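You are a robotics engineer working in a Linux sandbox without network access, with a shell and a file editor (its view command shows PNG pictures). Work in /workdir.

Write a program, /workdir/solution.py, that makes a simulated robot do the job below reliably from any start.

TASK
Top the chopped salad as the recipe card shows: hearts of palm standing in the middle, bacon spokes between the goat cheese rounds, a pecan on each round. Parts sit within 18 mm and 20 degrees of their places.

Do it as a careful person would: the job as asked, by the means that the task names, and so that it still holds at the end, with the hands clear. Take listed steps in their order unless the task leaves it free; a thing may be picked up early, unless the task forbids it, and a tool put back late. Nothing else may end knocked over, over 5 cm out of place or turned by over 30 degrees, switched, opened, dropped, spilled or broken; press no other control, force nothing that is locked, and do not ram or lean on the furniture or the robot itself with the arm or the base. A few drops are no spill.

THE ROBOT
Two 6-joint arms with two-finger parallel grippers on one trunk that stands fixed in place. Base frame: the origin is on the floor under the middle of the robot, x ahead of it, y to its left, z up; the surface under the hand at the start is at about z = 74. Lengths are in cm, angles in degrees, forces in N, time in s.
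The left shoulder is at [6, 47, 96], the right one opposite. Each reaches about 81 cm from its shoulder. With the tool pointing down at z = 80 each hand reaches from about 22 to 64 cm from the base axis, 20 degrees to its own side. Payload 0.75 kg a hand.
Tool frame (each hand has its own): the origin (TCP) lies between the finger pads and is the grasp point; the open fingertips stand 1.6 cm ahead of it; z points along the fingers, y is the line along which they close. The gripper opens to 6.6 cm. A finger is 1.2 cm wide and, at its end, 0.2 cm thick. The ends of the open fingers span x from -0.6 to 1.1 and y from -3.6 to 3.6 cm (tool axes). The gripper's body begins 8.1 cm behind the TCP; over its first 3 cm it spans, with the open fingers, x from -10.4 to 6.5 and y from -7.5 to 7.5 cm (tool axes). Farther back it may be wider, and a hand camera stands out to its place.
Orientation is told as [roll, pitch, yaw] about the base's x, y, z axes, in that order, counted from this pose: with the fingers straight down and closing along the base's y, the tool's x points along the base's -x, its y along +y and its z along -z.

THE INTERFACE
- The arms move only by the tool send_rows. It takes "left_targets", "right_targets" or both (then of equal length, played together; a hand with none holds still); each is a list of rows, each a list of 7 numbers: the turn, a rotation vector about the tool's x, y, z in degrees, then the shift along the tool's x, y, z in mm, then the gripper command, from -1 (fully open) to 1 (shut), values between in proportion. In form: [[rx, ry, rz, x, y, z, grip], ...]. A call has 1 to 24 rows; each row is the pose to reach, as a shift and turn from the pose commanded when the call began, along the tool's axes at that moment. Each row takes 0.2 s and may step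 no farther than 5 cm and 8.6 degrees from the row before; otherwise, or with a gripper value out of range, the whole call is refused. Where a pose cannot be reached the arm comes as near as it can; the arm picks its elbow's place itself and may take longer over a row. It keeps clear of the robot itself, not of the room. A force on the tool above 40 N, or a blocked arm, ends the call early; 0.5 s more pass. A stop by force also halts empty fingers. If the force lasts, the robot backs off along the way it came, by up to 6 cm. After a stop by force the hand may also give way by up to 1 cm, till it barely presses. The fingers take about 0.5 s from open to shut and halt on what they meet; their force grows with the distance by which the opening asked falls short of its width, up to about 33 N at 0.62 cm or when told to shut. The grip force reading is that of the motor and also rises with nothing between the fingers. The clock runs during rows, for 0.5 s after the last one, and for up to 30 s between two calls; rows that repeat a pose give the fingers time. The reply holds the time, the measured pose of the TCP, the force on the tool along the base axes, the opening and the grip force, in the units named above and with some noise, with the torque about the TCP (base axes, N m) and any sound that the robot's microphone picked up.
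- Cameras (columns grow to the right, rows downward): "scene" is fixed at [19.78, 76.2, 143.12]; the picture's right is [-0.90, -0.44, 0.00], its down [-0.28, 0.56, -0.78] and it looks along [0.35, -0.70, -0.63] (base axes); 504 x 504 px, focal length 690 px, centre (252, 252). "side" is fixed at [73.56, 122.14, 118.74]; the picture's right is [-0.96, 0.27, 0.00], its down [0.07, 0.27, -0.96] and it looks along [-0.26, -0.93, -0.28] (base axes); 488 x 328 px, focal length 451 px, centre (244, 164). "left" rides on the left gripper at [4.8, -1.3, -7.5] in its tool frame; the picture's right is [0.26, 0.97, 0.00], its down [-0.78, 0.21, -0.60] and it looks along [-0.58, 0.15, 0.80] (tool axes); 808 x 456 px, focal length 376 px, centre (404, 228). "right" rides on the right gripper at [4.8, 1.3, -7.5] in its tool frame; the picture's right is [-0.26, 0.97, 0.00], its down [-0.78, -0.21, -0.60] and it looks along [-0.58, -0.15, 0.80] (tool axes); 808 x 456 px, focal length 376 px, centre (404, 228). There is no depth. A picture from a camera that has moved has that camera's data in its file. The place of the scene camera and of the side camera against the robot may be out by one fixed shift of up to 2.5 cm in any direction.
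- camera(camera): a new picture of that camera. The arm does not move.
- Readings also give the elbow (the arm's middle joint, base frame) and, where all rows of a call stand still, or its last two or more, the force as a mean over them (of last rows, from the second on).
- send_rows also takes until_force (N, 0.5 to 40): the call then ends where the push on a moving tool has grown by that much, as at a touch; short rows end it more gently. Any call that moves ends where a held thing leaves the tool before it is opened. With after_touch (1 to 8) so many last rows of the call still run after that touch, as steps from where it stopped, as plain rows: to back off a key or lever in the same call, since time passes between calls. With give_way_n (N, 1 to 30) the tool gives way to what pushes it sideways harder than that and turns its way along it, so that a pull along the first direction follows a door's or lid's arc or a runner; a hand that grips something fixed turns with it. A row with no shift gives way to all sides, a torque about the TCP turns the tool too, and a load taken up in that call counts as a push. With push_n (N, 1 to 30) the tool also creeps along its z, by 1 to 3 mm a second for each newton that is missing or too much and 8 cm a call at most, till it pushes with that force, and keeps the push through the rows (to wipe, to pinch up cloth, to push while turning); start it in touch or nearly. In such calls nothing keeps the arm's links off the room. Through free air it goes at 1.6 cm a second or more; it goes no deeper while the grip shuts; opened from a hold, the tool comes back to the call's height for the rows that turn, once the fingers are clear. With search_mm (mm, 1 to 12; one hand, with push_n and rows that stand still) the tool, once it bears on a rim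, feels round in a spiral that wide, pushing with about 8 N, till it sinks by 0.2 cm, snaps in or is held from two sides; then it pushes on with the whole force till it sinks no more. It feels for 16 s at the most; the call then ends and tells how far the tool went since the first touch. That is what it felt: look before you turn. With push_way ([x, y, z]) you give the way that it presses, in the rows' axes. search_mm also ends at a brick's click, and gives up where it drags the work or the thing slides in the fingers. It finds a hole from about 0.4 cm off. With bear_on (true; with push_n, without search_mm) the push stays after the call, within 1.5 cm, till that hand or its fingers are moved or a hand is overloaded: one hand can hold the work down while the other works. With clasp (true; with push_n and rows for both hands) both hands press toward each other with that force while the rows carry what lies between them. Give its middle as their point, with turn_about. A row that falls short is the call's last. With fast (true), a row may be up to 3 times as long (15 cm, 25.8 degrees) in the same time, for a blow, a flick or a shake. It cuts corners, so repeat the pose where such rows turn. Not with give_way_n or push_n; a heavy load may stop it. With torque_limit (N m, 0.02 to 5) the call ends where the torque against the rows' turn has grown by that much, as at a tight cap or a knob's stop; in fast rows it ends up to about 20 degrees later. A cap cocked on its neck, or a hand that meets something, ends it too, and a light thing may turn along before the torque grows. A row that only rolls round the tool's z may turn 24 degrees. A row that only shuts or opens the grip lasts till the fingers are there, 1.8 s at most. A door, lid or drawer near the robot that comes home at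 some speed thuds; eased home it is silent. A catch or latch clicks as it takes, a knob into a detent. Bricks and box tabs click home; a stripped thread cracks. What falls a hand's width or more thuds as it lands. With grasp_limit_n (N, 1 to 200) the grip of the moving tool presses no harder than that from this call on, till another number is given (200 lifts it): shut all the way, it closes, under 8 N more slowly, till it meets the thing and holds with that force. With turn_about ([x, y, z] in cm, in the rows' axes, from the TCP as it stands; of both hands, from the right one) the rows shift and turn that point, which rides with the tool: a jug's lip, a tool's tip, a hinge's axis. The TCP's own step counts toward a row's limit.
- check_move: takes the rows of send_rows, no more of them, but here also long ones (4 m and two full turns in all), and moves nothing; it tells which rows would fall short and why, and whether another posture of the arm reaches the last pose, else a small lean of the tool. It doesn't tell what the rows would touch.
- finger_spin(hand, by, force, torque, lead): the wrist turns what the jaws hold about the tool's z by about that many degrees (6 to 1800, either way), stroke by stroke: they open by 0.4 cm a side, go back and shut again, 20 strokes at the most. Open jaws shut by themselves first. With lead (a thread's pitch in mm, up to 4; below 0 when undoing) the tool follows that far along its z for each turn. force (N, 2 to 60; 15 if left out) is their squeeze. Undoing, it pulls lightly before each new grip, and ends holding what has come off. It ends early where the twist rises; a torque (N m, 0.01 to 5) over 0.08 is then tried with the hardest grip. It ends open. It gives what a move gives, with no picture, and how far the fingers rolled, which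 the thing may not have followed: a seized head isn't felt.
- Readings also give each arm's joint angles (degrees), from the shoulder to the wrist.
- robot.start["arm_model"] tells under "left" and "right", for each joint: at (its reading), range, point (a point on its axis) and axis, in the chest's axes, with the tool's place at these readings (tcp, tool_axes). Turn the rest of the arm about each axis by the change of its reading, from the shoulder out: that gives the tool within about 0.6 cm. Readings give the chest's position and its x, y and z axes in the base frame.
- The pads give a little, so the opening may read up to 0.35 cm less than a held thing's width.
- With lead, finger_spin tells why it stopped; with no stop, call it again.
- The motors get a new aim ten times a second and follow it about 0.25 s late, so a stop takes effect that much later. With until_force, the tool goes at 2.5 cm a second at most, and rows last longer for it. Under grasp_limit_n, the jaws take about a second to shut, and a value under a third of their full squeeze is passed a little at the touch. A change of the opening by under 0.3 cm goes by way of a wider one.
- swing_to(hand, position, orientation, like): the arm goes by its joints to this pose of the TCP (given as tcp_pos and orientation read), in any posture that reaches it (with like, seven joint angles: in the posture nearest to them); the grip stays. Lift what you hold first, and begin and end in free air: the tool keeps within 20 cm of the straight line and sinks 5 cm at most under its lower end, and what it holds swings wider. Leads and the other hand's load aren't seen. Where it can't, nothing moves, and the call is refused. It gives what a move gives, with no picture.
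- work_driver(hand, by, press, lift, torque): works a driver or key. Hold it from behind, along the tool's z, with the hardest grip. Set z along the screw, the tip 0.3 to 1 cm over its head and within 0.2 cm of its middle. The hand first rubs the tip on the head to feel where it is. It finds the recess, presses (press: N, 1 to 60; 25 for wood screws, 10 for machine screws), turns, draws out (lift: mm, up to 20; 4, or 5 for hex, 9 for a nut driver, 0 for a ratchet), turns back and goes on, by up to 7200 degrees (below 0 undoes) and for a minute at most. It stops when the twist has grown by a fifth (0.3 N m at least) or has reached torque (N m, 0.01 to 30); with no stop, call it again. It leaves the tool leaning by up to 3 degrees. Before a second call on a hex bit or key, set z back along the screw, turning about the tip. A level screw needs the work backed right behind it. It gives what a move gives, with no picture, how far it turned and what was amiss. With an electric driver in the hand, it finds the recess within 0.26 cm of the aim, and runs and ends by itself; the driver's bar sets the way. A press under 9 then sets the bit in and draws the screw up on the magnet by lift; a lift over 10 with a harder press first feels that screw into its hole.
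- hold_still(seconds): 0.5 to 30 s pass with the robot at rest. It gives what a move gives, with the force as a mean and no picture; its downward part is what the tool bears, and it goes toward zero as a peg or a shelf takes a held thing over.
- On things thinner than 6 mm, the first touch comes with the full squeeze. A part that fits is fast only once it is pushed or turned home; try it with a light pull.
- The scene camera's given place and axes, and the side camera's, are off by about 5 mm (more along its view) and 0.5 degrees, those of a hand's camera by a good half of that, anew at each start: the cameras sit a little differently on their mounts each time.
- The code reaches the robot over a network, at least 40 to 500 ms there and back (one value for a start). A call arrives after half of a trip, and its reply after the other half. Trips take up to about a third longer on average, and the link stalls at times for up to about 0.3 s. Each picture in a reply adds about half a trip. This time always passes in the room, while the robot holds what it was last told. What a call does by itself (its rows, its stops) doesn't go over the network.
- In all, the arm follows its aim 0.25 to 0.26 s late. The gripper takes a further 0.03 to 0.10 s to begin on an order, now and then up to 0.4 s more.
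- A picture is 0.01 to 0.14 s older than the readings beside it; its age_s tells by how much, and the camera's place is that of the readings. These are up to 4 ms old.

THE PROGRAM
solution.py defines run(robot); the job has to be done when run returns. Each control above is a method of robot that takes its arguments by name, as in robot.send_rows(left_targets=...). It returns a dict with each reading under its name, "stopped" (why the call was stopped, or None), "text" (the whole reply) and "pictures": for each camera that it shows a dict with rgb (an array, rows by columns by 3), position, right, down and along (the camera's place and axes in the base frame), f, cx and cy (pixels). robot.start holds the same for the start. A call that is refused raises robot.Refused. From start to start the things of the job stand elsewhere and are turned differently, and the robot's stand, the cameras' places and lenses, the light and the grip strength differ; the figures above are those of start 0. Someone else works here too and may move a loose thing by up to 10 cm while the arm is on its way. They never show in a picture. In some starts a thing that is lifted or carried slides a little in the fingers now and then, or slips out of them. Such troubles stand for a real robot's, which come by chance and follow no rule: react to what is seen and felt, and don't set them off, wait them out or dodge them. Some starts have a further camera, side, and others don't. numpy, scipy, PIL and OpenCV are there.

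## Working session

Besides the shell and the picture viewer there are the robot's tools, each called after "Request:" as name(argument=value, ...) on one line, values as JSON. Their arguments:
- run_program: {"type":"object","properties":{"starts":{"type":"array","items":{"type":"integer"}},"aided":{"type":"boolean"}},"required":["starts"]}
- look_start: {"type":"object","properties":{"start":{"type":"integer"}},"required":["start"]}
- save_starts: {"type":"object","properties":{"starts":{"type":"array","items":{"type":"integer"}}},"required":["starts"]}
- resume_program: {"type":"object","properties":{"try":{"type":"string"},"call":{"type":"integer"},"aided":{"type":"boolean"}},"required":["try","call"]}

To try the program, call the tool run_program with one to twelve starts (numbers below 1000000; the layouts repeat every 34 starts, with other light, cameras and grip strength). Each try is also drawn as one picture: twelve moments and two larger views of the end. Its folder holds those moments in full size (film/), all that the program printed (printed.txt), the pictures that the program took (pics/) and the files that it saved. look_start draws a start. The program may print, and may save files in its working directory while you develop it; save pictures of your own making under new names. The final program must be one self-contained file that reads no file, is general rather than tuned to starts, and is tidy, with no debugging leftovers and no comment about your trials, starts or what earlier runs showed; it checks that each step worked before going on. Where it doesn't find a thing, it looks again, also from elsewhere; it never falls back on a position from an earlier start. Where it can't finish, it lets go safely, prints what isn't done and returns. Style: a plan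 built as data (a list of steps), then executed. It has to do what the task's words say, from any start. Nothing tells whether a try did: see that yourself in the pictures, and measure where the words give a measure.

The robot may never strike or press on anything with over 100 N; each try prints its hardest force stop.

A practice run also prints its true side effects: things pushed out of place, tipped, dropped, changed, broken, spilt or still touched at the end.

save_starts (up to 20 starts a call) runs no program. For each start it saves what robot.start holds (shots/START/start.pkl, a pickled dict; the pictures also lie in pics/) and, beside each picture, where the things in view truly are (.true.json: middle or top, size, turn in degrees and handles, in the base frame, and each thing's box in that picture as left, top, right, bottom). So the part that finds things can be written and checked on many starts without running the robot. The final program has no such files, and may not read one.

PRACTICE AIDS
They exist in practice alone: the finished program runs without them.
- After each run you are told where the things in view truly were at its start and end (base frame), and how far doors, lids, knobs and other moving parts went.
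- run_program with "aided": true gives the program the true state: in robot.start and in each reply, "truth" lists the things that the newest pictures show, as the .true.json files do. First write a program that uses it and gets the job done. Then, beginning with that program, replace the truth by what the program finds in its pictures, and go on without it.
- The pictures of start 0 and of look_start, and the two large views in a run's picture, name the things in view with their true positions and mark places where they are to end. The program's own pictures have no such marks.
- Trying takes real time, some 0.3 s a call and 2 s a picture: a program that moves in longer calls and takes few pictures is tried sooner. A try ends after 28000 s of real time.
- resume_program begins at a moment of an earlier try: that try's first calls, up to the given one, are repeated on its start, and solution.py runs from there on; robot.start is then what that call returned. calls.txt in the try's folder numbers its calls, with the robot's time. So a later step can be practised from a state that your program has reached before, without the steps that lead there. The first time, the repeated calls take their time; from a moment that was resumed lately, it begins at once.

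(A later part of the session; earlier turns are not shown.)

```bash
cd /workdir && cat src/30_find.py
```

```text
# ---------------------------------------------------------------- finding things

BOARD_HALF = np.array([11.5, 8.5, 0.5])
BOARD_TOP, RIM_TOP, SALAD_TOP = 75.0, 76.2, 76.8
PLATE_RADIUS, SALAD_RADIUS, BLUE_RADIUS = 13.5, 10.6, 13.0
WORK_AREA = ((49.5, 0), (29.5, 59))        # middle and half size of the table's free part

# The diced tomato as the card shows it, in the plate's frame: it tells how the plate is turned.
TOMATOES = np.array([[6.2, -6.3], [5.4, -2.6], [4.4, 1.9], [3.7, -1.9], [2.2, 2.4], [1.7, -2.0], [0, 8.8], [0.1, 3.4],
                     [-1.9, 2.9], [-2.3, 3.3], [-1.0, -8.4], [-4.1, 7.9], [-5.4, 7.9], [-5.5, 5.7], [-5.0, 4.3],
                     [-4.4, 1.4], [-6.2, 2.1], [-7.8, 2.8]])


def ramp(value, zero, one):
    return np.clip((value - zero) / (one - zero), 0, 1)


def is_brown(colour):
    return ramp(colour[..., 2], 0.12, 0.26)


def is_cream(colour):
    lime = colour[..., 1] - colour[..., 2]
    return ramp(lime, 0.02, 0.07) * ramp(lime, 0.32, 0.22) * ramp(colour[..., 2], 0.14, 0.07)


def is_white(colour):
    lime = colour[..., 1] - colour[..., 2]
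    return ramp(abs(lime), 0.17, 0.09) * ramp(colour[..., 2], 0.14, 0.07) * ramp(colour[..., 0], -1.0, -0.6)


def is_pale(colour):
    lime = colour[..., 1] - colour[..., 2]
    return ramp(abs(lime - 0.07), 0.27, 0.17) * ramp(colour[..., 2], 0.3, 0.2) * ramp(colour[..., 0], -1.4, -1.0)


def is_blue(colour):
    return ramp(colour[..., 1], -0.18, -0.32)


def contrast(first, second):
    return np.tanh(np.sqrt((first - second) ** 2 @ np.array([8, 50, 50], np.float32)))


@dataclass(eq=False)
class Kind:
    """A kind of part.  Its outline is that of a prism over a superellipse."""
    name: str
    size: tuple
    colour: object          # how much a colour looks like it
    squareness: float       # the superellipse's exponent
    thickness: float        # the prism's height
    sharpness: float        # how closely the prism follows the real outline
    doubt: float            # the outline match below which it isn't there

    def __post_init__(self):
        self.half, self.round = np.divide(self.size, 2), self.size[0] == self.size[1]
        circle = heading(np.linspace(0, 360, 721))
        curve = circle * self.half / norm(circle, self.squareness, axis=1, keepdims=True)
        arc = np.r_[0, np.cumsum(norm(np.diff(curve, axis=0), axis=1))]
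        count = 4 * round(arc[-1] / 1.7)
        rim = curve[np.searchsorted(arc, np.linspace(0, arc[-1], 2 * count, endpoint=False))]
        along = unit(np.roll(rim[::2], -1, axis=0) - rim[::2])
        outward, up, spacing = np.cross(along, UP), np.tile(UP, (count, 1)), arc[-1] / count
        levels = int(0.8 * self.thickness / spacing)
        edges = [(rim[1::2] + up * z * self.thickness / 2, along, outward, up * z, np.full(count, spacing)) for z in (1, -1)]
        edges += [(rim[::2] + up * self.thickness * ((i + 0.5) / levels - 0.5), up, outward, np.roll(outward, 1, axis=0),
                   np.full(count, self.thickness / levels)) for i in range(levels)]
        self.edge, self.tangent, self.face, self.other_face, self.length = map(np.concatenate, zip(*edges))
        self.crease = self.round & (self.other_face[:, 2] != 0)
        self.hull = np.concatenate([rim[::2] + UP * self.half[2], rim[::2] - UP * self.half[2]])

    def depth(self, axes):
        """How far the lowest point lies below the centre."""
        return (axes[..., 2, :] @ self.hull.T).max(axis=-1)

    def evidence(self, inside, outside):
        """How well two colours fit the inside and the outside of this kind's outline."""
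        own, foreign, step = self.colour(inside), 1 - self.colour(outside), contrast(inside, outside)
        if self.colour is is_brown:
            return own * foreign * (0.6 + 0.4 * step)
        return 0.3 * own * foreign + 0.7 * step * is_pale(inside) * (0.7 + 0.3 * own)

    def match(self, centres, axes, views, margin=0.0):
        """For each pose, the share of its outline that the views confirm."""
        confirmed, seen = np.zeros(len(centres)), np.zeros(len(centres))
        for view in views:
            eye = apply(axes.transpose(0, 2, 1), view.place - centres)
            front, other_front = (eye @ face.T > (self.edge * face).sum(axis=1) for face in (self.face, self.other_face))
            pose, edge = np.nonzero((front != other_front) | (front & self.crease))
            normal = np.cross(self.tangent[edge], unit(eye[pose] - self.edge[edge]))
            weight = norm(normal, axis=1) * self.length[edge] * 20 / norm(eye[pose], axis=1)
            normal = unit(normal) * np.sign((normal * (self.face + self.other_face)[edge]).sum(axis=1, keepdims=True))
            points = centres[pose] + apply(axes[pose], self.edge[edge])
            step = apply(axes[pose], normal) * max(margin, self.sharpness)
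            colours, clear = view.colours(np.array([points - step, points + step]))
            shown = weight * clear.all(axis=0)
            confirmed += np.bincount(pose, shown * self.evidence(*colours) + 0.1 * self.doubt * (weight - shown), len(centres))
            seen += np.bincount(pose, shown + 0.1 * (weight - shown), len(centres))
        return confirmed / np.maximum(seen, 1e-6)


PALM = Kind("heart of palm", (2.4, 2.4, 2.6), is_cream, squareness=2, thickness=2.6, sharpness=0.14, doubt=0.42)
CHEESE = Kind("goat cheese round", (3.8, 3.8, 1.6), is_white, squareness=2, thickness=1.6, sharpness=0.15, doubt=0.42)
BACON = Kind("bacon strip", (6.2, 2.1, 1.0), is_brown, squareness=12, thickness=0.2, sharpness=0.25, doubt=0.58)
PECAN = Kind("pecan", (3.6, 2.1, 0.9), is_brown, squareness=2.6, thickness=0.4, sharpness=0.15, doubt=0.62)
KINDS = (PALM, CHEESE, BACON, PECAN)
EACH = 3                    # parts of each kind


@dataclass(eq=False)
class Part:
    """A part's pose: x along it, z up; a bacon strip has its fat edge at +y."""
    kind: Kind
    centre: np.ndarray
    axes: np.ndarray
    quality: float = 0.0
    views: tuple = ()       # the views that show it in this pose

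    @property
    def tilt(self):
        return float(angle_between(self.axes[:, 2], UP))

    @property
    def merit(self):
        return (self.quality - self.kind.doubt) * self.kind.half[0]

    @property
    def hull(self):
        return self.centre + self.kind.hull @ self.axes.T

    @property
    def seen_closely(self):
        return sum(norm(view.place - self.centre) < 27 for view in self.views) > 1

    def covers(self, point):
        return (abs((point - self.centre) @ self.axes) < self.kind.half + [0.5, 0.5, 0.3]).all()

    def overlaps(self, other):
        stacked = {self.kind, other.kind} == {CHEESE, PECAN}
        return not stacked and (self.covers(other.centre) or other.covers(self.centre))


def optimise(score, spread, rounds, count=96):
    """Cross-entropy search around zero.  score takes the trials and how coarsely to judge them."""
    rng, mean, spread = np.random.default_rng(0), np.zeros(len(spread)), np.array(spread, float)
    for _ in range(rounds):
        trials = mean + rng.normal(size=(count, len(mean))) * spread
        best = trials[np.argsort(-score(trials, min(1.2 * spread[:2].mean(), 0.45)))[:count // 8]]
        mean, spread = best.mean(axis=0), 0.65 * best.std(axis=0) + 0.35 * spread
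    return mean


def refine(part, views, spread, rounds, floors=None, frame=np.eye(3)):
    """Shift and turn a part along and about frame's axes till its outline fits best.

    It keeps to one of the floors or, without any, near to where it was thought to be.
    """
    def posed(changes):
        return part.centre + changes[..., :3] @ frame.T, turn(changes[..., 3:] @ frame.T) @ part.axes

    def score(changes, margin):
        centres, axes = posed(changes)
        if floors is None:
            penalty = 0.01 * norm(changes / np.maximum(spread, 1e-6), axis=1)
        else:
            afloat = abs((centres[:, 2] - part.kind.depth(axes))[:, None] - floors).min(axis=1)
            penalty = 0.08 * np.maximum(afloat - 0.2, 0)
        return part.kind.match(centres, axes, views, margin) - penalty

    change = optimise(score, spread, rounds)
    return Part(part.kind, *posed(change), score(change[None], 0.0)[0], tuple(views))


def fit_part(kind, centre, views, floors):
    """The pose near centre that the views confirm best: level if possible, else leaning."""
    def best(parts):
        return max(parts, key=lambda part: part.quality)

    level = [np.eye(3)] if kind.round else [turn(UP * yaw) for yaw in (0, 45, 90, 135)]
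    if kind is PALM:
        level += [turn(UP * yaw) @ turn([90, 0, 0]) for yaw in (0, 60, 120)]
    part = best(refine(Part(kind, centre, axes), views, [0.7, 0.7, 0.5, 0, 0, 18], 4, floors) for axes in level)
    part = refine(part, views, [0.25, 0.25, 0.25, 0, 0, 8], 6, floors)
    if part.quality > 0.7 * kind.doubt:
        tilts = turn(heading(np.arange(0, 360, 90.0) + bearing(part.axes[:, 0])) * 28)
        leaning = best(refine(Part(kind, part.centre, tilt @ part.axes), views, [0.25] * 3 + [10, 10, 6], 3, floors) for tilt in tilts)
        leaning = refine(leaning, views, [0.15] * 3 + [8, 8, 4], 7, floors)
        gain = leaning.quality - part.quality
        if gain > (0.02 if len(floors) > 1 else 0.1) and angle_between(leaning.axes[:, 2], part.axes[:, 2]) > 9:
            part = leaning
    if part.axes[2, 2] < 0:
        part.axes = part.axes * [1, -1, -1]
    if kind is BACON and fat_side(part, views) < 0:
        part.axes = part.axes * [-1, -1, 1]
    return part


def fat_side(part, views):
    """Positive if a bacon strip is paler along its +y edge."""
    lines = part.centre + flat_grid((0, 0), (2.4, 0.8), 0.2, 0.0)[:, [0, 1, -2, -1]] @ part.axes.T
    total = 0.0
    for view in views:
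        colours, clear = view.colours(lines)
        paleness = (colours @ [0.3, 1, -1]) * (is_brown(colours) > 0.3)
        total += (paleness @ [-1, -1, 1, 1])[clear.all(axis=1)].sum() / norm(view.place - part.centre)
    return total


def showing(views, point, count=5):
    """The nearest views that show a point."""
    return sorted((view for view in views if view.colours(point)[1] and view.depth(point) < 48),
                  key=lambda view: norm(view.place - point))[:count]


def likely_spots(kind, views, grid):
    """Points of a grid of centres where the views show a blob of this kind, the best first."""
    ring = heading(np.arange(0, 360, 45.0))[:, :2]
    total, weights = np.zeros(grid.shape[:2]), np.zeros(grid.shape[:2])
    for view in views:
        shown = view.colours(grid)[1] & (norm(grid - view.place, axis=-1) < 48)
        centres, around = grid[shown][:, None], ring @ view.axes[:, :2].T
        inner, _ = view.colours(centres + around * 0.5 * kind.half[1])
        outer, clear = view.colours(centres + around * (kind.half[1] + 0.9))
        weight = clear * ramp(norm(centres - view.place, axis=2), 55, 20)
        total[shown] += (kind.evidence(inner, outer) * kind.colour(inner) * weight).mean(axis=1)
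        weights[shown] += weight.mean(axis=1)
    score = blur(total / (weights + 0.3), 1.0)
    peaks = (score >= cv2.dilate(score, np.ones((7, 7)))) & (score > 0.22)
    return grid[peaks][np.argsort(-score[peaks])]


def overhead(views, grid, layer):
    """The mean of layer(colours) over the views that show each point of a level grid."""
    total, weights = 0.0, 0.0
    for view in views:
        colours, clear = view.colours(grid)
        weight = ~dilate(~clear, 5) * ramp(norm(grid - view.place, axis=-1), 62, 25)
        total, weights = total + layer(colours) * weight, weights + weight
    return total / (weights + 0.05)


def best_spot(image, kernel):
    response = cv2.filter2D(image.astype(np.float32), -1, np.float32(kernel / kernel.sum()), borderType=cv2.BORDER_CONSTANT)
    spot = np.unravel_index(np.argmax(response), response.shape)
    return response[spot], spot


def find_plate(views):
    """The middle of the salad's top and the plate's axes, or None."""
    middle, half = WORK_AREA
    for spacing in (0.5, 0.1):
        grid = flat_grid(middle, half, spacing, RIM_TOP)
        radius = norm(flat_grid((0, 0), 14.5, spacing, 0.0), axis=-1)
        share, spot = best_spot(overhead(views, grid, is_blue), np.exp(-((radius - BLUE_RADIUS) / 0.45) ** 2))
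        middle, half = grid[spot][:2], 15.5
    red = blur(overhead(views, flat_grid(middle, 11, 0.1, SALAD_TOP), is_brown), 1.5)
    specks = blur(np.maximum(red - cv2.morphologyEx(red, cv2.MORPH_OPEN, np.ones((11, 11))), 0), 2.5)
    yaws = np.arange(0, 360, 1.0)
    spots = (turn(UP * yaws[:, None])[:, :2, :2] @ TOMATOES.T).transpose(0, 2, 1)
    fit = np.sqrt(sample(specks, spots[..., ::-1] / 0.1 + 110)).mean(axis=1)
    yaw = yaws[np.argmax(fit)]
    if share < 0.2 or fit.max() < 1.15 * fit[abs(wrap(yaws - yaw)) > 15].max():
        return None
    return np.r_[middle, SALAD_TOP], turn(UP * yaw)


def find_boards(views):
    """The corners of the two prep boards, one on each side, from their edges."""
    def steepness(colours):
        return sum(contrast(np.roll(colours, 1, axis), np.roll(colours, -1, axis)) for axis in (0, 1))

    grid = flat_grid(*WORK_AREA, 0.25, BOARD_TOP - 0.1)
    edges = np.minimum(overhead(views, grid, steepness), 0.7)
    edges, window, boards = edges - blur(edges, 3), flat_grid((0, 0), 14.5, 0.25, 0.0), []
    for side in (1, -1):
        fits = []
        for yaw in np.arange(0, 180, 2.0):
            outline = (abs(window @ turn(UP * yaw)) - BOARD_HALF)[..., :2].max(axis=-1)
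            fits.append((*best_spot(edges * (grid[..., 1] * side > -2), np.exp(-(outline / 0.3) ** 2)), yaw))
        _, spot, yaw = max(fits)
        boards.append(grid[spot] * [1, 1, 0] + UP * (BOARD_TOP - BOARD_HALF[2])
                      + np.array(list(product((-1, 1), repeat=3))) * BOARD_HALF @ turn(UP * yaw).T)
    return boards


class Relief:
    """A height map of the table and of what stands on it."""
    SPACING, MIDDLE, HALF = 0.2, (50, 0), (45, 75)
    GRID = flat_grid(MIDDLE, HALF, SPACING, 0.0)

    def __init__(self, hulls):
        self.heights = np.full(self.GRID.shape[:2], TABLE, np.float32)
        for hull in sorted(hulls, key=lambda hull: hull[:, 2].max()):
            outline = cv2.convexHull(np.round(self.pixels(hull) * 16).astype(np.int32))
            cv2.fillConvexPoly(self.heights, outline, float(hull[:, 2].max()), shift=4)

    def pixels(self, points):
        return (points[..., :2] - self.MIDDLE + self.HALF)[..., ::-1] / self.SPACING

    def widened(self, margin):
        size, wider = 2 * round(margin / self.SPACING) + 1, copy(self)
        wider.heights = cv2.dilate(self.heights, cv2.getStructuringElement(cv2.MORPH_ELLIPSE, (size, size)))
        return wider

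    def at(self, points):
        column, row = np.moveaxis(np.round(self.pixels(points)).astype(int), -1, 0)
        return self.heights[row.clip(0, self.heights.shape[0] - 1), column.clip(0, self.heights.shape[1] - 1)]


class Scene:
    """What the pictures have shown of the plate, the boards and the parts."""

    def __init__(self, plate, boards):
        (self.middle, self.axes), self.boards, self.parts = plate, boards, []

    def relief(self, *without):
        circle = heading(np.arange(0, 360, 7.5))
        plate = [self.middle + circle * SALAD_RADIUS, self.middle + circle * PLATE_RADIUS + UP * (RIM_TOP - SALAD_TOP)]
        return Relief(plate + self.boards + [part.hull for part in self.parts if part not in without])

    def floors(self, kind, centre, *without):
        """The heights of all that a part at centre may rest on."""
        return np.unique(self.relief(*without).at(flat_grid(centre[:2], kind.half[0] + 0.6, 0.5, 0.0)))

    def fit(self, kind, centre, views, *without):
        """The part of this kind near centre; its merit tells whether it is there at all."""
        return fit_part(kind, centre, showing(views, centre), self.floors(kind, centre, *without))

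    def search(self, kinds, views, area=WORK_AREA, tries=7):
        """Add the parts of these kinds that the views show and that aren't known yet."""
        grid, fits = flat_grid(*area, 0.4, 0.0), []
        grid[..., 2] = np.maximum(self.relief().at(grid), (TABLE + BOARD_TOP) / 2)

        def explained(kind, spot):
            return any(part.kind.colour is kind.colour and part.covers(np.r_[spot[:2], part.centre[2]])
                       for part in self.parts + [fit for fit in fits if fit.quality > 0.85])

        for kind in kinds:
            spots = (spot for spot in likely_spots(kind, views, grid + UP * kind.half[2])
                     if (abs(spot[:2] - WORK_AREA[0]) < WORK_AREA[1]).all() and showing(views, spot) and not explained(kind, spot))
            for spot in islice(spots, tries):
                fits.append(self.fit(kind, spot, views))
        for fit in sorted(fits, key=lambda part: -part.merit):
            if fit.merit > 0 and len(self.of(fit.kind)) < EACH and not any(fit.overlaps(part) for part in self.parts):
                self.parts.append(fit)

    @staticmethod
    def update(part, seen):
        part.centre, part.axes, part.quality, part.views = seen.centre, seen.axes, seen.quality, seen.views + part.views * bool(part.covers(seen.centre))

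    def of(self, kind):
        return [part for part in self.parts if part.kind is kind]
```

```bash
cd /workdir && cat src/40_plan.py src/50_job.py
```

```text
# ---------------------------------------------------------------- planning picks and places

PLINTH, CARD_FOOT, CARD_SLOPE = 19.0, 70.0, 0.4     # the free space ends at these x
HAND_OVER = np.array([33.0, 0.0, 0.0])              # both hands reach here with ease
HOP = 2.5                                           # the cost of setting a part down on its way
FLIP = turn([0, 180, 0])

# Points on a finger (y counts outward from its pad) and on the gripper's body, from the fingertips.
FINGER_POINTS = np.array([[x, y, -back] for back in (0, 0.6, 1.3, 2.2, 3.4, 5, 7)
                          for x in (-0.55 - 0.16 * back, 0.5 + 0.3 * back) for y in (0, 0.2 + 0.36 * back)])
BODY_POINTS = np.array([[x, y, -9.2] for x in np.linspace(-10.8, 6.2, 5) for y in np.linspace(-7.5, 7.5, 4)])


@dataclass
class Holds:
    """Ways to hold a part: the fingertips' place and the tool's axes in its frame, and its width there."""
    tips: np.ndarray
    axes: np.ndarray
    widths: np.ndarray

    def __getitem__(self, index):
        return Holds(self.tips[[index]], self.axes[[index]], self.widths[[index]])


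@dataclass
class Poses:
    """For each hold, the best pose of the hand, its opening and what it costs."""
    costs: np.ndarray
    tips: np.ndarray
    axes: np.ndarray
    openings: np.ndarray


def holds_of(kind):
    yaws = {BACON: (0, 180), PECAN: (0, 90)}.get(kind, (0,))
    pitches = np.arange(-90, 90, 7.5) if kind is PALM else np.arange(-45, 46, 7.5)
    yaw, pitch = np.array(list(product(yaws, pitches))).T
    axes, slant = tool_axes(yaw, pitch), np.radians(pitch)
    beyond = 0.7 if kind is PALM else (kind.half[2] - 0.15 - 0.5 * abs(np.sin(slant))) / np.cos(slant)
    return Holds(axes[:, :, 2] * np.reshape(beyond, (-1, 1)), axes, np.where(yaw == 90, kind.size[0], kind.size[1]))


def symmetries(kind):
    if kind.round:
        spins = turn(UP * np.arange(0, 360, 15.0)[:, None])
        return np.concatenate([spins, spins @ FLIP]) if kind is PALM else spins
    return turn(UP * np.array([[0], [180]] if kind is PECAN else [[0]]))


def liberties(kind, picking):
    """Turns (roll, pitch, yaw) by which the hand may miss a hold, the gaps beside the part, and their costs."""
    if picking:
        turns = np.array(list(product((0, -8, 8, -16, 16), (0,), (0,) if kind.round else (0, -11, 11, -22, 22))))
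        costs = ((turns / [9, 1, 13]) ** 2).sum(axis=1)
    else:
        tilts = (0, -7, 7, -14, 14, -21, 21)
        turns = np.array([t for t in product(tilts, tilts, (0,) if kind.round else (0, -5, 5)) if norm(t) < 26])
        costs = ((turns / ([10, 10, 1] if kind is PALM else [15, 15, 7])) ** 2).sum(axis=1)
    return np.tile(turns, (2, 1)), np.repeat([0.9, 0.45], len(turns)), np.r_[costs, costs + 1.2]


def hand_poses(arm, part, holds, relief, picking):
    """The best hand pose for each hold, to pick a part up or to let go of it where it is to lie."""
    kind, count = part.kind, len(holds.widths)
    turns, gaps, costs = liberties(kind, picking)
    level = turn(UP * (bearing(holds.axes[:, :, 1]) - 90)[:, None])
    misses = turn(turns @ level.transpose(0, 2, 1))
    alike = part.axes @ symmetries(kind)
    frames = (alike[None, :, None] @ misses[:, None]).reshape(count, -1, 3, 3)
    axes = frames @ holds.axes[:, None]
    tips = part.centre + apply(frames, holds.tips[:, None])
    gaps, costs = np.tile(gaps, len(alike)), np.tile(costs, len(alike))

    lean, slack = angle_between(axes[..., 2], -UP), np.full(axes.shape[:2], -1.0)
    slack[lean < 56] = arm.slack(tips[lean < 56], axes[lean < 56])
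    likeness = (axes * arm.aimed[1]).sum(axis=(2, 3))
    costs = np.where(slack > 0, costs + 0.5 * (lean / 40) ** 2 + 0.7 * ramp(slack, 2.5, 0) - 0.02 * (likeness - 3), np.inf)
    rows, short = np.arange(count)[:, None], np.argsort(costs, axis=1)[:, :150]
    costs, tips, axes, frames, gaps = costs[rows, short], tips[rows, short], axes[rows, short], frames[rows, short], gaps[short]

    openings = np.minimum(holds.widths[:, None] + 2 * gaps, FULL_OPENING)
    finger = FINGER_POINTS + openings[..., None, None] * [0, 0.5, 0]
    closed = FINGER_POINTS[:4] + (openings - 2 * gaps)[..., None, None] * [0, 0.5, 0]
    body = np.broadcast_to(BODY_POINTS, (*costs.shape, *BODY_POINTS.shape))
    points = np.concatenate([finger, finger * [1, -1, 1], closed, closed * [1, -1, 1], body], axis=2)
    points = tips[..., None, :] + points @ axes.swapaxes(2, 3)
    rise, safe_rise = (np.maximum((ground.at(points) + 0.12 - points[..., 2]).max(axis=2), 0) for ground in relief)
    if picking:
        limit = 0.55 * kind.half[2] + 0.2
    else:
        limit, hull = 1.3, part.centre + kind.hull[::2] @ frames.swapaxes(2, 3)
        rise = np.maximum(rise, (relief[0].at(hull) + 0.1 - hull[..., 2]).max(axis=2))
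    toward_card = (points[..., 0] - CARD_SLOPE * (points[..., 2] - TABLE)).max(axis=2) - CARD_FOOT
    fits = (rise < limit) & (points[..., 0].min(axis=2) > PLINTH) & (toward_card < max(part.centre[0] + 3.5 - CARD_FOOT, 2.5))
    costs = np.where(fits, costs + 2.5 * (rise / limit) ** 2 + np.clip(safe_rise - rise, 0, 1.5) + 0.2 * np.maximum(toward_card, 0), np.inf)
    best = rows[:, 0], np.argmin(costs, axis=1)
    return Poses(costs[best], tips[best] + UP * rise[best][:, None], axes[best], openings[best])


def clearances(scene, *without):
    """The relief with the least margin that the hand needs, and with a comfortable one."""
    relief = scene.relief(*without)
    return relief.widened(0.2), relief.widened(0.8)


def resting_spots(scene, part):
    """Free level places for setting a part down: near the hand-over point and near to each arm."""
    relief, grid = scene.relief(part), flat_grid((42, 0), (17, 38), 1.0, 0.0).reshape(-1, 3)
    around = relief.at(grid[:, None] + np.concatenate([heading(np.arange(0, 360, 20.0)) * r for r in (0, 1.5, 3, 4.6)]))
    free, spots = np.ptp(around, axis=1) < 0.05, []
    free &= around[:, 0] < BOARD_TOP + 0.05
    for wish in HAND_OVER + [[0, 0, 0], [0, 9, 0], [0, -9, 0], [7, 26, 0], [7, -26, 0]]:
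        if free.any():
            nearest = np.argmin(np.where(free, norm(grid - wish, axis=1), np.inf))
            spots.append(grid[nearest] + UP * around[nearest, 0])
            free &= norm(grid - grid[nearest], axis=1) > 5
    return spots


def stances(kind, lying_too):
    """The ways in which a part can be set down."""
    if not kind.round:
        return [turn(UP * yaw) for yaw in range(0, 360 if kind is BACON else 180, 30)]
    return [np.eye(3)] + [turn(UP * yaw) @ turn([90, 0, 0]) for yaw in range(0, 180, 45) if lying_too and kind is PALM]


@dataclass
class Carry:
    """One pick and place."""
    cost: float
    arm: Arm
    part: Part
    hold: Holds
    goal: Part


def plan_carry(arms, scene, parts, goal):
    """The first carry of the cheapest way to bring one of the parts to the goal, or None."""
    kind, holds = goal.kind, holds_of(goal.kind)
    reliefs = {part: clearances(scene, part) for part in parts}

    def costs(part, relief, picking):
        return np.array([hand_poses(arm, part, holds, relief, picking).costs for arm in arms])

    def carry(part, target, table, extra):
        arm, hold = np.unravel_index(np.argmin(table), table.shape)
        return Carry(table.min() + extra + 0.01 * norm(part.centre - target.centre), arms[arm], part, holds[hold], target)

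    picks = {part: costs(part, reliefs[part], True) for part in parts}
    places = {part: costs(goal, reliefs[part], False) for part in parts}
    options = [carry(part, goal, picks[part] + places[part], 0) for part in parts]
    if min(option.cost for option in options) > HOP + 0.5:
        part = min(parts, key=lambda part: picks[part].min() + min(places[part].min(), 9))
        for spot, axes in product(resting_spots(scene, part), stances(kind, part.tilt > 45)):
            rest = Part(kind, spot + UP * kind.depth(axes), axes)
            onward = (costs(rest, reliefs[part], True) + places[part]).min()
            if rest.tilt > 45:
                onward = min(onward, 3 * HOP + 0.1 * norm((spot - HAND_OVER)[:2]))
            if np.isfinite(onward) and (norm(rest.centre - part.centre) > 1 or norm(rest.axes - part.axes) > 0.3):
                options.append(carry(part, rest, picks[part] + costs(rest, reliefs[part], False), onward + HOP))
    best = min(options, key=lambda option: option.cost)
    return best if np.isfinite(best.cost) else None
# ---------------------------------------------------------------- the job

@dataclass
class Step:
    """A ring of parts on the salad, each pointing outward; angles count in the plate's frame."""
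    kind: Kind
    radius: float
    angles: tuple
    base: Kind = None


PLAN = [Step(PALM, 2.1, (0, 120, 240)),
        Step(BACON, 6.7, (60, 180, 300)),
        Step(CHEESE, 6.7, (0, 120, 240)),
        Step(PECAN, 6.7, (0, 120, 240), base=CHEESE)]

NEAR_ENOUGH, STRAIGHT_ENOUGH = 1.1, 12.0    # well inside the 18 mm and 20 degrees allowed
TRAVEL_HEIGHT = 84.5
MOVES_PER_STEP, SURVEYS = 24, 7


def sits_at(part, place):
    askew = wrap(bearing(part.axes[:, 0]) - bearing(place.axes[:, 0]), 360 if part.kind is BACON else 180)
    return (norm(part.centre - place.centre) < NEAR_ENOUGH and part.tilt < STRAIGHT_ENOUGH + 5
            and (part.kind.round or abs(askew) < STRAIGHT_ENOUGH))


def viewpoint(point, axes, distance):
    """The hand pose from which the camera sees a point clear of the fingers."""
    return point + axes @ [0.3 * distance, 0, -distance], axes


class Cook:
    def __init__(self, robot):
        self.arms = [Arm(robot, side) for side in ("left", "right")]
        self.scene, self.surveys, self.calibrated = None, 0, False

    # -- getting about

    def travel(self, arm, pose, opening=None):
        """Go to a pose over the tops of all things, with the other arm out of the way."""
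        for other in self.arms:
            if other is not arm and norm(other.aimed[0] - mirrored(other, REST)[0]) > 5:
                self.go(other, mirrored(other, REST))
        return self.go(arm, pose, opening)

    @staticmethod
    def go(arm, pose, opening=None):
        for _ in range(3):
            holding = arm.opening == 0 and arm.width > 0.5
            raised = [(np.r_[tip[:2], max(tip[2], TRAVEL_HEIGHT)], axes) for tip, axes in (arm.aimed, pose)]
            if arm.move(*raised, pose, opening=opening) or (holding and arm.width < 0.5):
                return
        raise Trouble(f"the {arm.side} arm does not get to {np.round(pose[0])}")

    # -- looking

    def look_around(self, point, distance=11.0):
        """Views of a point from three sides."""
        arm = min(self.arms, key=lambda arm: norm(point - arm.shoulder) + 0.1 * norm(point - arm.aimed[0]))
        outward, views = point - arm.shoulder, []
        lean = unit(outward[:2]) * np.clip(1.8 * (norm(outward[:2]) - 54), 0, 35)
        yaws = bearing(outward) + np.array([-115, 0, 115])
        for yaw in yaws if arm.coordinates(*arm.aimed)[5] < yaws[1] else yaws[::-1]:
            tip, axes = viewpoint(point, leaning_axes(lean, yaw), distance)
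            self.travel(arm, (np.clip(tip, [26, -60, TRAVEL_HEIGHT], [68, 60, 110]), axes), FULL_OPENING)
            views.append(arm.look())
        return views

    def survey(self):
        """Find everything anew.  Each further survey looks from somewhat different places."""
        views = []
        while self.surveys < SURVEYS:
            shift, spin = heading(self.surveys * 130.0) * min(self.surveys, 1) * 3 * [0.5, 1, 0], self.surveys % 2 * 15
            self.surveys += 1
            for arm, (tip, lean, yaw) in product(self.arms, SURVEY):
                self.travel(arm, mirrored(arm, (tip + shift, lean, yaw - spin)), FULL_OPENING)
                views.append(arm.look())
            if not self.calibrated:
                self.calibrated = calibrate(self.arms, views) < 0.15
                for arm in self.arms:
                    balance(arm, views)
            plate = find_plate(views) if self.calibrated else None
            if plate:
                close = self.look_around(plate[0], 14) if self.scene else []
                self.scene = Scene(plate, find_boards(views))
                self.scene.search(KINDS, views + close)
                if len(self.scene.parts) == EACH * len(KINDS):
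                    return
            views = views[-2 * len(SURVEY):]
        raise Trouble("not everything was found")

    def find_again(self, part, point):
        """Look for a part around a point, and all over the table if it isn't there."""
        self.scene.parts.remove(part)
        self.scene.search([part.kind], self.look_around(point), (point[:2], 13), tries=4)
        if len(self.scene.of(part.kind)) < EACH:
            self.survey()
            return None
        return self.scene.parts[-1]

    def confirm(self, part, views):
        """The part as these views show it, if they agree with what is known of it; else None."""
        views = showing(views, part.centre)
        seen = refine(part, views, [0.4, 0.4, 0, 0, 0, 5], 8)
        best = self.scene.fit(part.kind, part.centre, views, part)
        return seen if seen.merit > 0 and seen.quality > best.quality - 0.08 else None

    def plate_has_moved(self, view):
        rim = heading(np.arange(0, 360, 3.0))[:, None] * (BLUE_RADIUS + np.array([[-0.3], [0], [0.3]]))
        colours, clear = view.colours(self.scene.middle + rim + UP * (RIM_TOP - SALAD_TOP))
        blue = is_blue(colours).max(axis=1)[clear.all(axis=1)]
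        return len(blue) > 12 and blue.mean() < 0.4

    def review(self):
        """Look the plate over from three sides and take note of how each part on it sits."""
        views = self.look_around(self.scene.middle)
        if sum(map(self.plate_has_moved, views)) > 1:
            return self.survey()
        for part in [part for part in self.scene.parts if norm(part.centre - self.scene.middle) < PLATE_RADIUS]:
            seen = self.scene.fit(part.kind, part.centre, views, part)
            if seen.merit > 0:
                self.scene.update(part, seen)
            elif not self.find_again(part, part.centre):
                return

    # -- handling

    def pick(self, carry):
        """Take the part up.  Returns False, with the scene brought up to date, if that didn't work."""
        arm, part, scene = carry.arm, carry.part, self.scene
        relief = clearances(scene, part)
        grasp = hand_poses(arm, part, carry.hold, relief, True)
        self.travel(arm, viewpoint(part.centre, grasp.axes[0], 6.5), FULL_OPENING)
        seen = self.confirm(part, [arm.look()])
        if seen:
            scene.update(part, seen)
            grasp = hand_poses(arm, part, carry.hold, relief, True)
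        if not seen or not np.isfinite(grasp.costs[0]):
            expected, found = part.centre, self.find_again(part, part.centre)
            if found and norm(found.centre - expected) > 2 and len(scene.floors(part.kind, expected, found)) >= 1:
                self.survey()
            return False
        tip, axes = grasp.tips[0], grasp.axes[0]
        back = axes[:, 2] * (part.hull[:, 2].max() + 0.9 - tip[2]) / axes[2, 2]
        if angle_between(axes[:, 1], arm.aimed[1][:, 1]) > 20:
            self.travel(arm, viewpoint(part.centre, axes, 6.5))
        short = arm.ease_to(tip, axes, back, grasp.openings[0])
        if norm(short) < 0.35 + 0.4 * part.kind.half[2]:
            arm.grip(0.0, grasp_limit_n=SQUEEZE)
        if arm.opening == 0 and abs(arm.width - carry.hold.widths[0]) < 0.6:
            return True
        self.withdraw(arm, grasp.openings[0])
        self.find_again(part, part.centre)
        return False

    @staticmethod
    def withdraw(arm, opening):
        arm.grip(opening)
        tip, axes = arm.aimed
        arm.move((tip - 3.5 * axes[:, 2], axes), step=1.0)

    def hold_seen(self, arm, kind, hold, view):
        """How the part really lies between the fingers."""
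        axes = view.tool @ hold.axes[0].T
        part = refine(Part(kind, view.tip - axes @ hold.tips[0], axes), [view], [0.5, 0.12, 0.4, 4, 12, 4], 10, frame=view.tool)
        if part.merit < 0:
            return hold
        return Holds(((view.tip - part.centre) @ part.axes)[None], (part.axes.T @ view.tool)[None], hold.widths)

    def place(self, carry):
        """Carry the held part to its goal, let go of it there and see how it sits."""
        arm, part, goal, scene = carry.arm, carry.part, carry.goal, self.scene
        relief = clearances(scene, part)
        release = hand_poses(arm, goal, carry.hold, relief, False)
        tip, axes = arm.aimed
        arm.move((tip + 2 * UP, axes), step=1.0, hold=0)
        if arm.width > 0.5:
            self.go(arm, (np.r_[release.tips[0][:2], TRAVEL_HEIGHT], release.axes[0]))
        if arm.width < 0.5:
            self.find_again(part, arm.pose[0] * [1, 1, 0] + UP * BOARD_TOP)
            return
        view = arm.look()
        hold, moved = self.hold_seen(arm, part.kind, carry.hold, view), self.plate_has_moved(view)
        release = hand_poses(arm, goal, hold, relief, False)
        if moved or not np.isfinite(release.costs[0]):
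            goal, release = self.way_out(arm, part, hold, relief, moved)
        tip, axes = release.tips[0], release.axes[0]
        if norm((tip - arm.aimed[0])[:2]) > 2 or angle_between(axes[:, 1], arm.aimed[1][:, 1]) > 15:
            self.go(arm, (np.r_[tip[:2], TRAVEL_HEIGHT], axes))
        arm.ease_to(tip, axes, 2.5 * UP)
        self.withdraw(arm, release.openings[0])
        scene.update(part, goal)
        arm.move(viewpoint(goal.centre, axes, 6.5), opening=FULL_OPENING)
        seen = scene.fit(part.kind, goal.centre, [arm.look()], part)
        if moved:
            self.survey()
        elif seen.merit > 0 and sits_at(seen, goal):
            scene.update(part, seen)
        else:
            self.find_again(part, goal.centre)

    def way_out(self, arm, part, hold, relief, back):
        """Somewhere else to set down a held part that can't go to its goal."""
        spots = [part.centre - UP * part.kind.depth(part.axes)] if back else resting_spots(self.scene, part)
        rests = [Part(part.kind, spot + UP * part.kind.depth(axes), axes) for spot in spots for axes in stances(part.kind, True)]
        options = [(rest, hand_poses(arm, rest, hold, relief, False)) for rest in rests + [copy(part)]]
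        rest, release = min(options, key=lambda option: option[1].costs[0])
        if not np.isfinite(release.costs[0]):
            raise Trouble(f"there is no way to set the {part.kind.name} down")
        return rest, release

    def let_go(self):
        """Set down whatever is still held and take both hands away."""
        for arm in self.arms:
            if arm.opening == 0 and arm.width > 0.5:
                tip, axes = arm.aimed
                arm.move((np.r_[tip[:2], TABLE], axes), step=0.5, until_force=TOUCH)
                self.withdraw(arm, min(arm.width + 1.8, FULL_OPENING))
        for arm in self.arms:
            self.go(arm, mirrored(arm, REST), FULL_OPENING)

    # -- the recipe

    def places(self, step):
        """The step's places, those first that are hardest to reach."""
        scene, places = self.scene, []
        for angle in step.angles:
            centre = scene.middle + scene.axes @ heading(angle) * step.radius + UP * step.kind.half[2]
            if step.base:
                base = min(scene.of(step.base), key=lambda part: norm(part.centre - centre), default=None)
                if base and norm((base.centre - centre)[:2]) < 2 * NEAR_ENOUGH:
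                    centre[:2] = (centre[:2] + base.centre[:2]) / 2
                centre[2] += step.base.size[2]
            places.append(Part(step.kind, centre, scene.axes @ turn(UP * angle)))
        return sorted(places, key=lambda place: -min(norm(place.centre - arm.shoulder) for arm in self.arms))

    def open_places(self, step):
        return [place for place in self.places(step) if not any(sits_at(part, place) for part in self.scene.of(step.kind))]

    def serve(self, step):
        """Bring one loose part to an open place, or nearer to it."""
        loose = [part for part in self.scene.of(step.kind) if not any(sits_at(part, place) for place in self.places(step))]
        plans = (plan_carry(self.arms, self.scene, loose, place) for place in self.open_places(step) if loose)
        carry = next(filter(None, plans), None)
        if not carry:
            return self.survey()
        part = carry.part
        if len(self.scene.floors(part.kind, part.centre, part)) > 1 and not part.seen_closely:
            self.find_again(part, part.centre)
        elif self.pick(carry):
            self.place(carry)

    def complete(self, steps):
        """Work till a look over the plate shows all of these steps done."""
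        reviewed = False
        for _ in range(MOVES_PER_STEP):
            step = next((step for step in steps if self.open_places(step)), None)
            if step:
                self.serve(step)
            elif reviewed:
                return
            else:
                self.review()
            reviewed = not step
        raise Trouble("the parts would not stay in their places")


def run(robot):
    cook = Cook(robot)
    try:
        cook.survey()
        for done in range(len(PLAN)):
            cook.complete(PLAN[:done + 1])
        print("The salad is topped.")
    except (Trouble, robot.Refused) as trouble:
        missing = [(len(cook.open_places(step)) if cook.scene else EACH, step.kind.name) for step in PLAN]
        print(f"Not finished: {trouble}. Not in place:", ", ".join(f"{count} x {name}" for count, name in missing if count))
    try:
        cook.let_go()
    except (Trouble, robot.Refused) as trouble:
        print(f"The hands are not clear: {trouble}.")
```

```bash
cd /workdir && cat dev/trace.py dev/load.py dev/t3.py build.sh; df -h /workdir | tail -1; du -sh runs
```

```text
# ==== development tracing (not part of the final program)
import pickle as _pk, time as _tm
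np.set_printoptions(precision=2, suppress=True, linewidth=200)
_LOG = dict(views=[], events=[]); _F = open('trace.txt', 'w'); _ST = dict(clock=0, truth={}, n=0, off=np.zeros(3))
def _say(*a):
    print('%6.1f' % _ST['clock'], *a, file=_F, flush=True)
def _p(p):
    return 'None' if p is None else '%s%s t%d y%d q%.2f' % (p.kind.name[0], p.centre, p.tilt, bearing(p.axes[:, 0]), p.quality)
def _tr(p):
    T = [t for t in _ST.get('last') or [] if t['name'][0] == {'p': 'c'}.get(p.kind.name[0], p.kind.name[0]) and t['size'][0] < 7]
    if not T: return ''
    t = min(T, key=lambda t: norm(t['centre'] - p.centre)); return ' TRUE%s t%d y%d' % (np.array(t['centre']), t['tilt'], t['yaw'])
class _Rec:
    def __init__(s, robot): s.r = robot; s.start = robot.start; s.Refused = robot.Refused; s.last = robot.start
    def send_rows(s, **k):
        r = s.last = s.r.send_rows(**k); _ST['clock'] = r['clock']; _ST['n'] += 1
        if r.get('truth'): _ST['last'] = r['truth']
        side = 'left' if 'left_targets' in k else 'right'
        extra = [l for l in r['text'].split('\n') if any(w in l.lower() for w in ('sound', 'short', 'heard', 'left the'))]
        if r['stopped'] or extra: _say('   !call', _ST['n'], str(r['stopped'])[:70], r[side + '_contact_force'], 'w', r[side + '_width'], [e[:110] for e in extra])
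        return r
    def camera(s, camera):
        r = s.r.camera(camera=camera); _ST['n'] += 1
        if r.get('truth'): _ST['last'] = r['truth']
        _LOG['views'].append(dict(cam=camera, call=_ST['n'], pic={k: v for k, v in r['pictures'][camera].items() if k != 'rgb'}, truth=r.get('truth'),
                                  read={n: v for n, v in s.last.items() if n not in ('truth', 'text', 'pictures')}))
        return r
def _wrap(cls, name, before=None, after=None):
    f = cls[name] if isinstance(cls, dict) else getattr(cls, name)
    def g(*a, **k):
        if before: before(*a, **k)
        r = f(*a, **k)
        if after: after(r, *a, **k)
        return r
    if isinstance(cls, dict): cls[name] = g
    else: setattr(cls, name, g)
def _ev(tag, **k): _LOG['events'].append(dict(tag=tag, view=len(_LOG['views']) - 1, **k))
def _d(p): return p and (p.kind.name, p.centre.copy(), p.axes.copy(), p.quality)
def _lean(ax): return 'lean%d' % angle_between(ax[:, 2], -UP)
_wrap(globals(), 'calibrate', after=lambda r, arms, v: (_say('cal', round(r, 3), *[a.errors for a in arms]), _LOG.update(errors=[a.errors for a in arms])))
_wrap(Cook, 'survey', lambda c: _say('SURVEY'), lambda r, c: (_say('plate', c.scene.middle, round(bearing(c.scene.axes[:, 0])), '\n' + '\n'.join('       ' + _p(p) for p in c.scene.parts)),
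      _ev('scene', plate=(c.scene.middle, c.scene.axes), boards=c.scene.boards, parts=[_d(p) for p in c.scene.parts])))
_wrap(Scene, 'search', after=lambda r, s, kinds, *a, **k: _say('  search', [len(s.of(q)) for q in KINDS]))
_wrap(Cook, 'find_again', lambda c, p, pt: _say('AGAIN', _p(p), pt), lambda r, c, p, pt: (_say('  ->', _p(r), _tr(r) if r else ''), _ev('again', part=_d(r))))
_wrap(Cook, 'review', lambda c: _say('REVIEW'), lambda r, c: (_say(' ; '.join(_p(p) for p in c.scene.parts if norm(p.centre - c.scene.middle) < 14)), _ev('review', parts=[_d(p) for p in c.scene.parts])))
_wrap(Cook, 'pick', lambda c, k: _say('PICK call', _ST['n'], k.arm.side, 'cost %.1f' % k.cost, _p(k.part), '=>', _p(k.goal)), lambda r, c, k: _say('  picked', r, 'w', k.arm.width))
_wrap(Cook, 'confirm', after=lambda r, c, p, v: (_say('  confirm', _p(r), _tr(p)), _ev('confirm', prior=_d(p), part=_d(r))))
_wrap(Cook, 'place', after=lambda r, c, k: (_say('  placed', _p(k.part), 'err', k.part.centre - k.goal.centre, _tr(k.part)), _ev('placed', part=_d(k.part))))
_wrap(Cook, 'hold_seen', after=lambda r, c, arm, kind, h, v: (_say('  hold', 'unseen' if r is h else '', 'w', arm.width, 'shift', (h.tips[0] @ h.axes[0] - r.tips[0] @ r.axes[0]), 'turn', rotvec_of(r.axes[0].T @ h.axes[0])),
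      _ev('hold', kind=kind.name, nominal=(h.tips, h.axes, h.widths), seen=(r.tips, r.axes, r.widths))))
_wrap(Cook, 'way_out', lambda *a: _say('WAY OUT'))
_wrap(Arm, 'ease_to', lambda a, *x, **k: _ST.update(n0=_ST['n']), lambda r, a, tip, ax, *x, **k: _say('  ease', tip, _lean(ax), 'slack %.1f' % a.slack(tip, ax), 'short', r, 'calls', _ST['n'] - _ST['n0'], 'aim-pose', a.aimed[0] - a.pose[0], 'F', a.reply[a.side + '_contact_force']))
_run = run
def run(robot):
    import traceback
    try: _run(_Rec(robot))
    except Exception: traceback.print_exc(file=_F); traceback.print_exc()
    _say('END cpu %.0f pictures %d calls %d' % (_tm.process_time(), len(_LOG['views']), _ST['n']))
    _pk.dump(dict(start=robot.start, **_LOG), open('log.pkl', 'wb'))
import pickle,glob,os,sys,time
import numpy as np
def lib(*extra):
    g={'__name__':'sol'}
    import types
    m=types.ModuleType('sol'); sys.modules['sol']=m
    for f in sorted(glob.glob('/workdir/src/*.py')):
        exec(compile(open(f).read(),f,'exec'),m.__dict__)
    return m
S=lib()
class Fake:
    def __init__(s,start): s.start=start
def load(path,recal=False):
    d=pickle.load(open(path+'/log.pkl','rb'))
    arms={k:S.Arm(Fake(d['start']),k) for k in('left','right')}
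    views=[]
    for e in d['log']:
        a=arms[e['cam']]; a.reply={**a.reply,**e['read']}
        v=S.View(a,e['pic']); v.truth=e.get('truth'); views.append(v)
    c='/workdir/cache/'+os.path.basename(path)+'.npy'
    if recal or not os.path.exists(c):
        print('cal',S.calibrate(list(arms.values()),views[:20]))
        np.save(c,[a.errors for a in arms.values()])
    for a,e in zip(arms.values(),np.load(c)): a.errors=e
    for v in views: v.locate()
    return d,arms,views
RUNS=['/workdir/runs/009_start%d'%s for s in (3,4,7,8,12,14,18,36)]
from t1 import *
import sys
K={'h':PALM,'g':CHEESE,'b':BACON,'c':PECAN}
lab=pickle.load(open('../cache/lab.pkl','rb'))
def outline(kind,c,R,v):
    eye=R.T@(v.place-c); f=[face@eye>(kind.edge*face).sum(1) for face in(kind.face,kind.other_face)]
    return c+kind.edge[f[0]!=f[1]]@R.T
def draw(v,kind,c,R,px=20,half=3,cls=False):
    p=v.project(c); sc=v.focal/v.depth(c); n=int(2*half*px); k=px/sc
    src=v.rgb[:,:,::-1]
    if cls:
        col=np.log(v.masked[...,:3].astype(np.float32)+10)@OPPONENTS-v.arm.marble
        src=np.dstack([(kind.colour(col)*255).astype(np.uint8)]*3)
    im=cv2.warpAffine(src,np.array([[k,0,n/2-k*p[0]],[0,k,n/2-k*p[1]]]),(n,n),flags=cv2.INTER_CUBIC)
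    for q in (v.project(outline(kind,c,R,v))-p)*k+n/2: cv2.circle(im,tuple(int(round(z)) for z in q),1,(255,0,0),-1)
    return im
if __name__=='__main__':
  rows=[]
  for r,k,n in eval(sys.argv[1]):
    d,arms,views=load(RUNS[r]); sv=views[:20]
    for a in arms.values(): balance(a,sv)
    t,c,R,_=[l for l in lab[RUNS[r]] if l[0]['name'][0]==k][n]
    vs=showing(views,c,8); row=[]
    for v in vs: row+=[draw(v,K[k],c,R),draw(v,K[k],c,R,cls=True)]
    print([round(K[k].match(c[None],R[None],[v],.2)[0],2) for v in vs],[round(norm(v.place-c)) for v in vs])
    rows.append(np.hstack((row+[row[0]*0]*16)[:16]))
  cv2.imwrite('m1.png',np.vstack(rows))
#!/bin/bash
cd /workdir
python3 - "$@" <<'P'
import glob,sys
s='\n\n'.join(open(f).read().strip('\n')+'\n' for f in sorted(glob.glob('src/*.py')))
if 'dev' in sys.argv: s+=open('dev/trace.py').read()
open('solution.py','w').write(s); compile(s,'solution.py','exec'); print(len(s.splitlines()),'lines')
P
/dev/vda        252G  1.9G   80G   3% /
314M	runs
```

```bash
cd /workdir && ls runs/010_start0 && ls runs/010_start0/pics | head -150 | tr '\n' ' ' && sed -n 345,415p runs/010_start0/calls.txt | cut -c1-220
```

```text
calls.txt
film
film.png
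log.pkl
pics
printed.txt
solution.py
trace.txt
000_left.json 000_left.png 000_right.json 000_right.png 000_scene.json 000_scene.png 000_side.json 000_side.png 005_left.json 005_left.png 007_left.json 007_left.png 010_left.json 010_left.png 012_left.json 012_left.png 015_left.json 015_left.png 017_left.json 017_left.png 020_left.json 020_left.png 022_left.json 022_left.png 025_left.json 025_left.png 027_left.json 027_left.png 034_right.json 034_right.png 036_right.json 036_right.png 039_right.json 039_right.png 041_right.json 041_right.png 044_right.json 044_right.png 046_right.json 046_right.png 049_right.json 049_right.png 051_right.json 051_right.png 054_right.json 054_right.png 056_right.json 056_right.png 061_left.json 061_left.png 064_left.json 064_left.png 066_left.json 066_left.png 069_left.json 069_left.png 077_left.json 077_left.png 090_left.json 090_left.png 092_left.json 092_left.png 103_left.json 103_left.png 111_left.json 111_left.png 115_left.json 115_left.png 124_left.json 124_left.png 134_left.json 134_left.png 136_left.json 136_left.png 139_left.json 139_left.png 141_left.json 141_left.png 146_right.json 146_right.png 155_right.json 155_right.png 157_right.json 157_right.png 160_right.json 160_right.png 165_right.json 165_right.png 175_right.json 175_right.png 182_right.json 182_right.png 187_left.json 187_left.png 197_left.json 197_left.png 205_left.json 205_left.png 209_right.json 209_right.png 211_right.json 211_right.png 213_right.json 213_right.png 217_right.json 217_right.png 227_right.json 227_right.png 236_right.json 236_right.png 241_left.json 241_left.png 250_left.json 250_left.png 258_left.json 258_left.png 261_right.json 261_right.png 271_right.json 271_right.png 279_right.json 279_right.png 283_left.json 283_left.png 285_left.json 285_left.png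 287_left.json 287_left.png 289_left.json 289_left.png 297_left.json 297_left.png 304_left.json 304_left.png 308_left.json 308_left.png 318_left.json 318_left.png 325_left.json 325_left.png 327_left.json 327_left.png 335_left.json 335_left.png 342_left.json 342_left.png 344_left.json 344_left.png 346_left.json 346_left.png 345 755.3 s send_rows
346 755.5 s camera
347 757.3 s send_rows
348 758.7 s send_rows
349 760.0 s send_rows
350 762.9 s send_rows
351 764.2 s send_rows
352 769.0 s send_rows
353 772.1 s send_rows
354 772.4 s camera
355 773.8 s send_rows
356 775.8 s send_rows
357 777.1 s send_rows
358 779.0 s send_rows
359 780.7 s send_rows
360 782.0 s send_rows
361 782.2 s camera
362 786.4 s send_rows
363 786.6 s camera
364 791.3 s send_rows
365 791.5 s camera
366 796.2 s send_rows
367 796.5 s camera
368 800.2 s send_rows
369 800.4 s camera
370 802.6 s send_rows
371 804.1 s send_rows
372 805.4 s send_rows
373 806.5 s send_rows
374 808.0 s send_rows
375 810.9 s send_rows
376 812.2 s send_rows
377 814.1 s send_rows
378 814.4 s camera
379 816.1 s send_rows
380 817.8 s send_rows
381 819.3 s send_rows
382 820.8 s send_rows
383 822.5 s send_rows
384 823.8 s send_rows
385 824.0 s camera
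386 827.0 s send_rows
387 827.2 s camera
388 831.9 s send_rows
389 832.1 s camera
390 836.8 s send_rows
391 837.0 s camera
392 842.5 s send_rows
393 842.7 s camera
394 844.8 s send_rows
395 846.3 s send_rows
396 847.7 s send_rows
397 848.8 s send_rows
398 851.5 s send_rows
399 852.8 s send_rows
400 854.5 s send_rows
401 854.7 s camera
402 856.2 s send_rows
403 858.0 s send_rows
404 859.9 s send_rows
405 861.6 s send_rows
406 863.4 s send_rows
407 864.7 s send_rows
408 864.9 s camera
409 869.4 s send_rows
410 869.6 s camera
411 874.3 s send_rows
412 874.5 s camera
413 879.2 s send_rows
414 879.4 s camera
415 883.0 s send_rows
```

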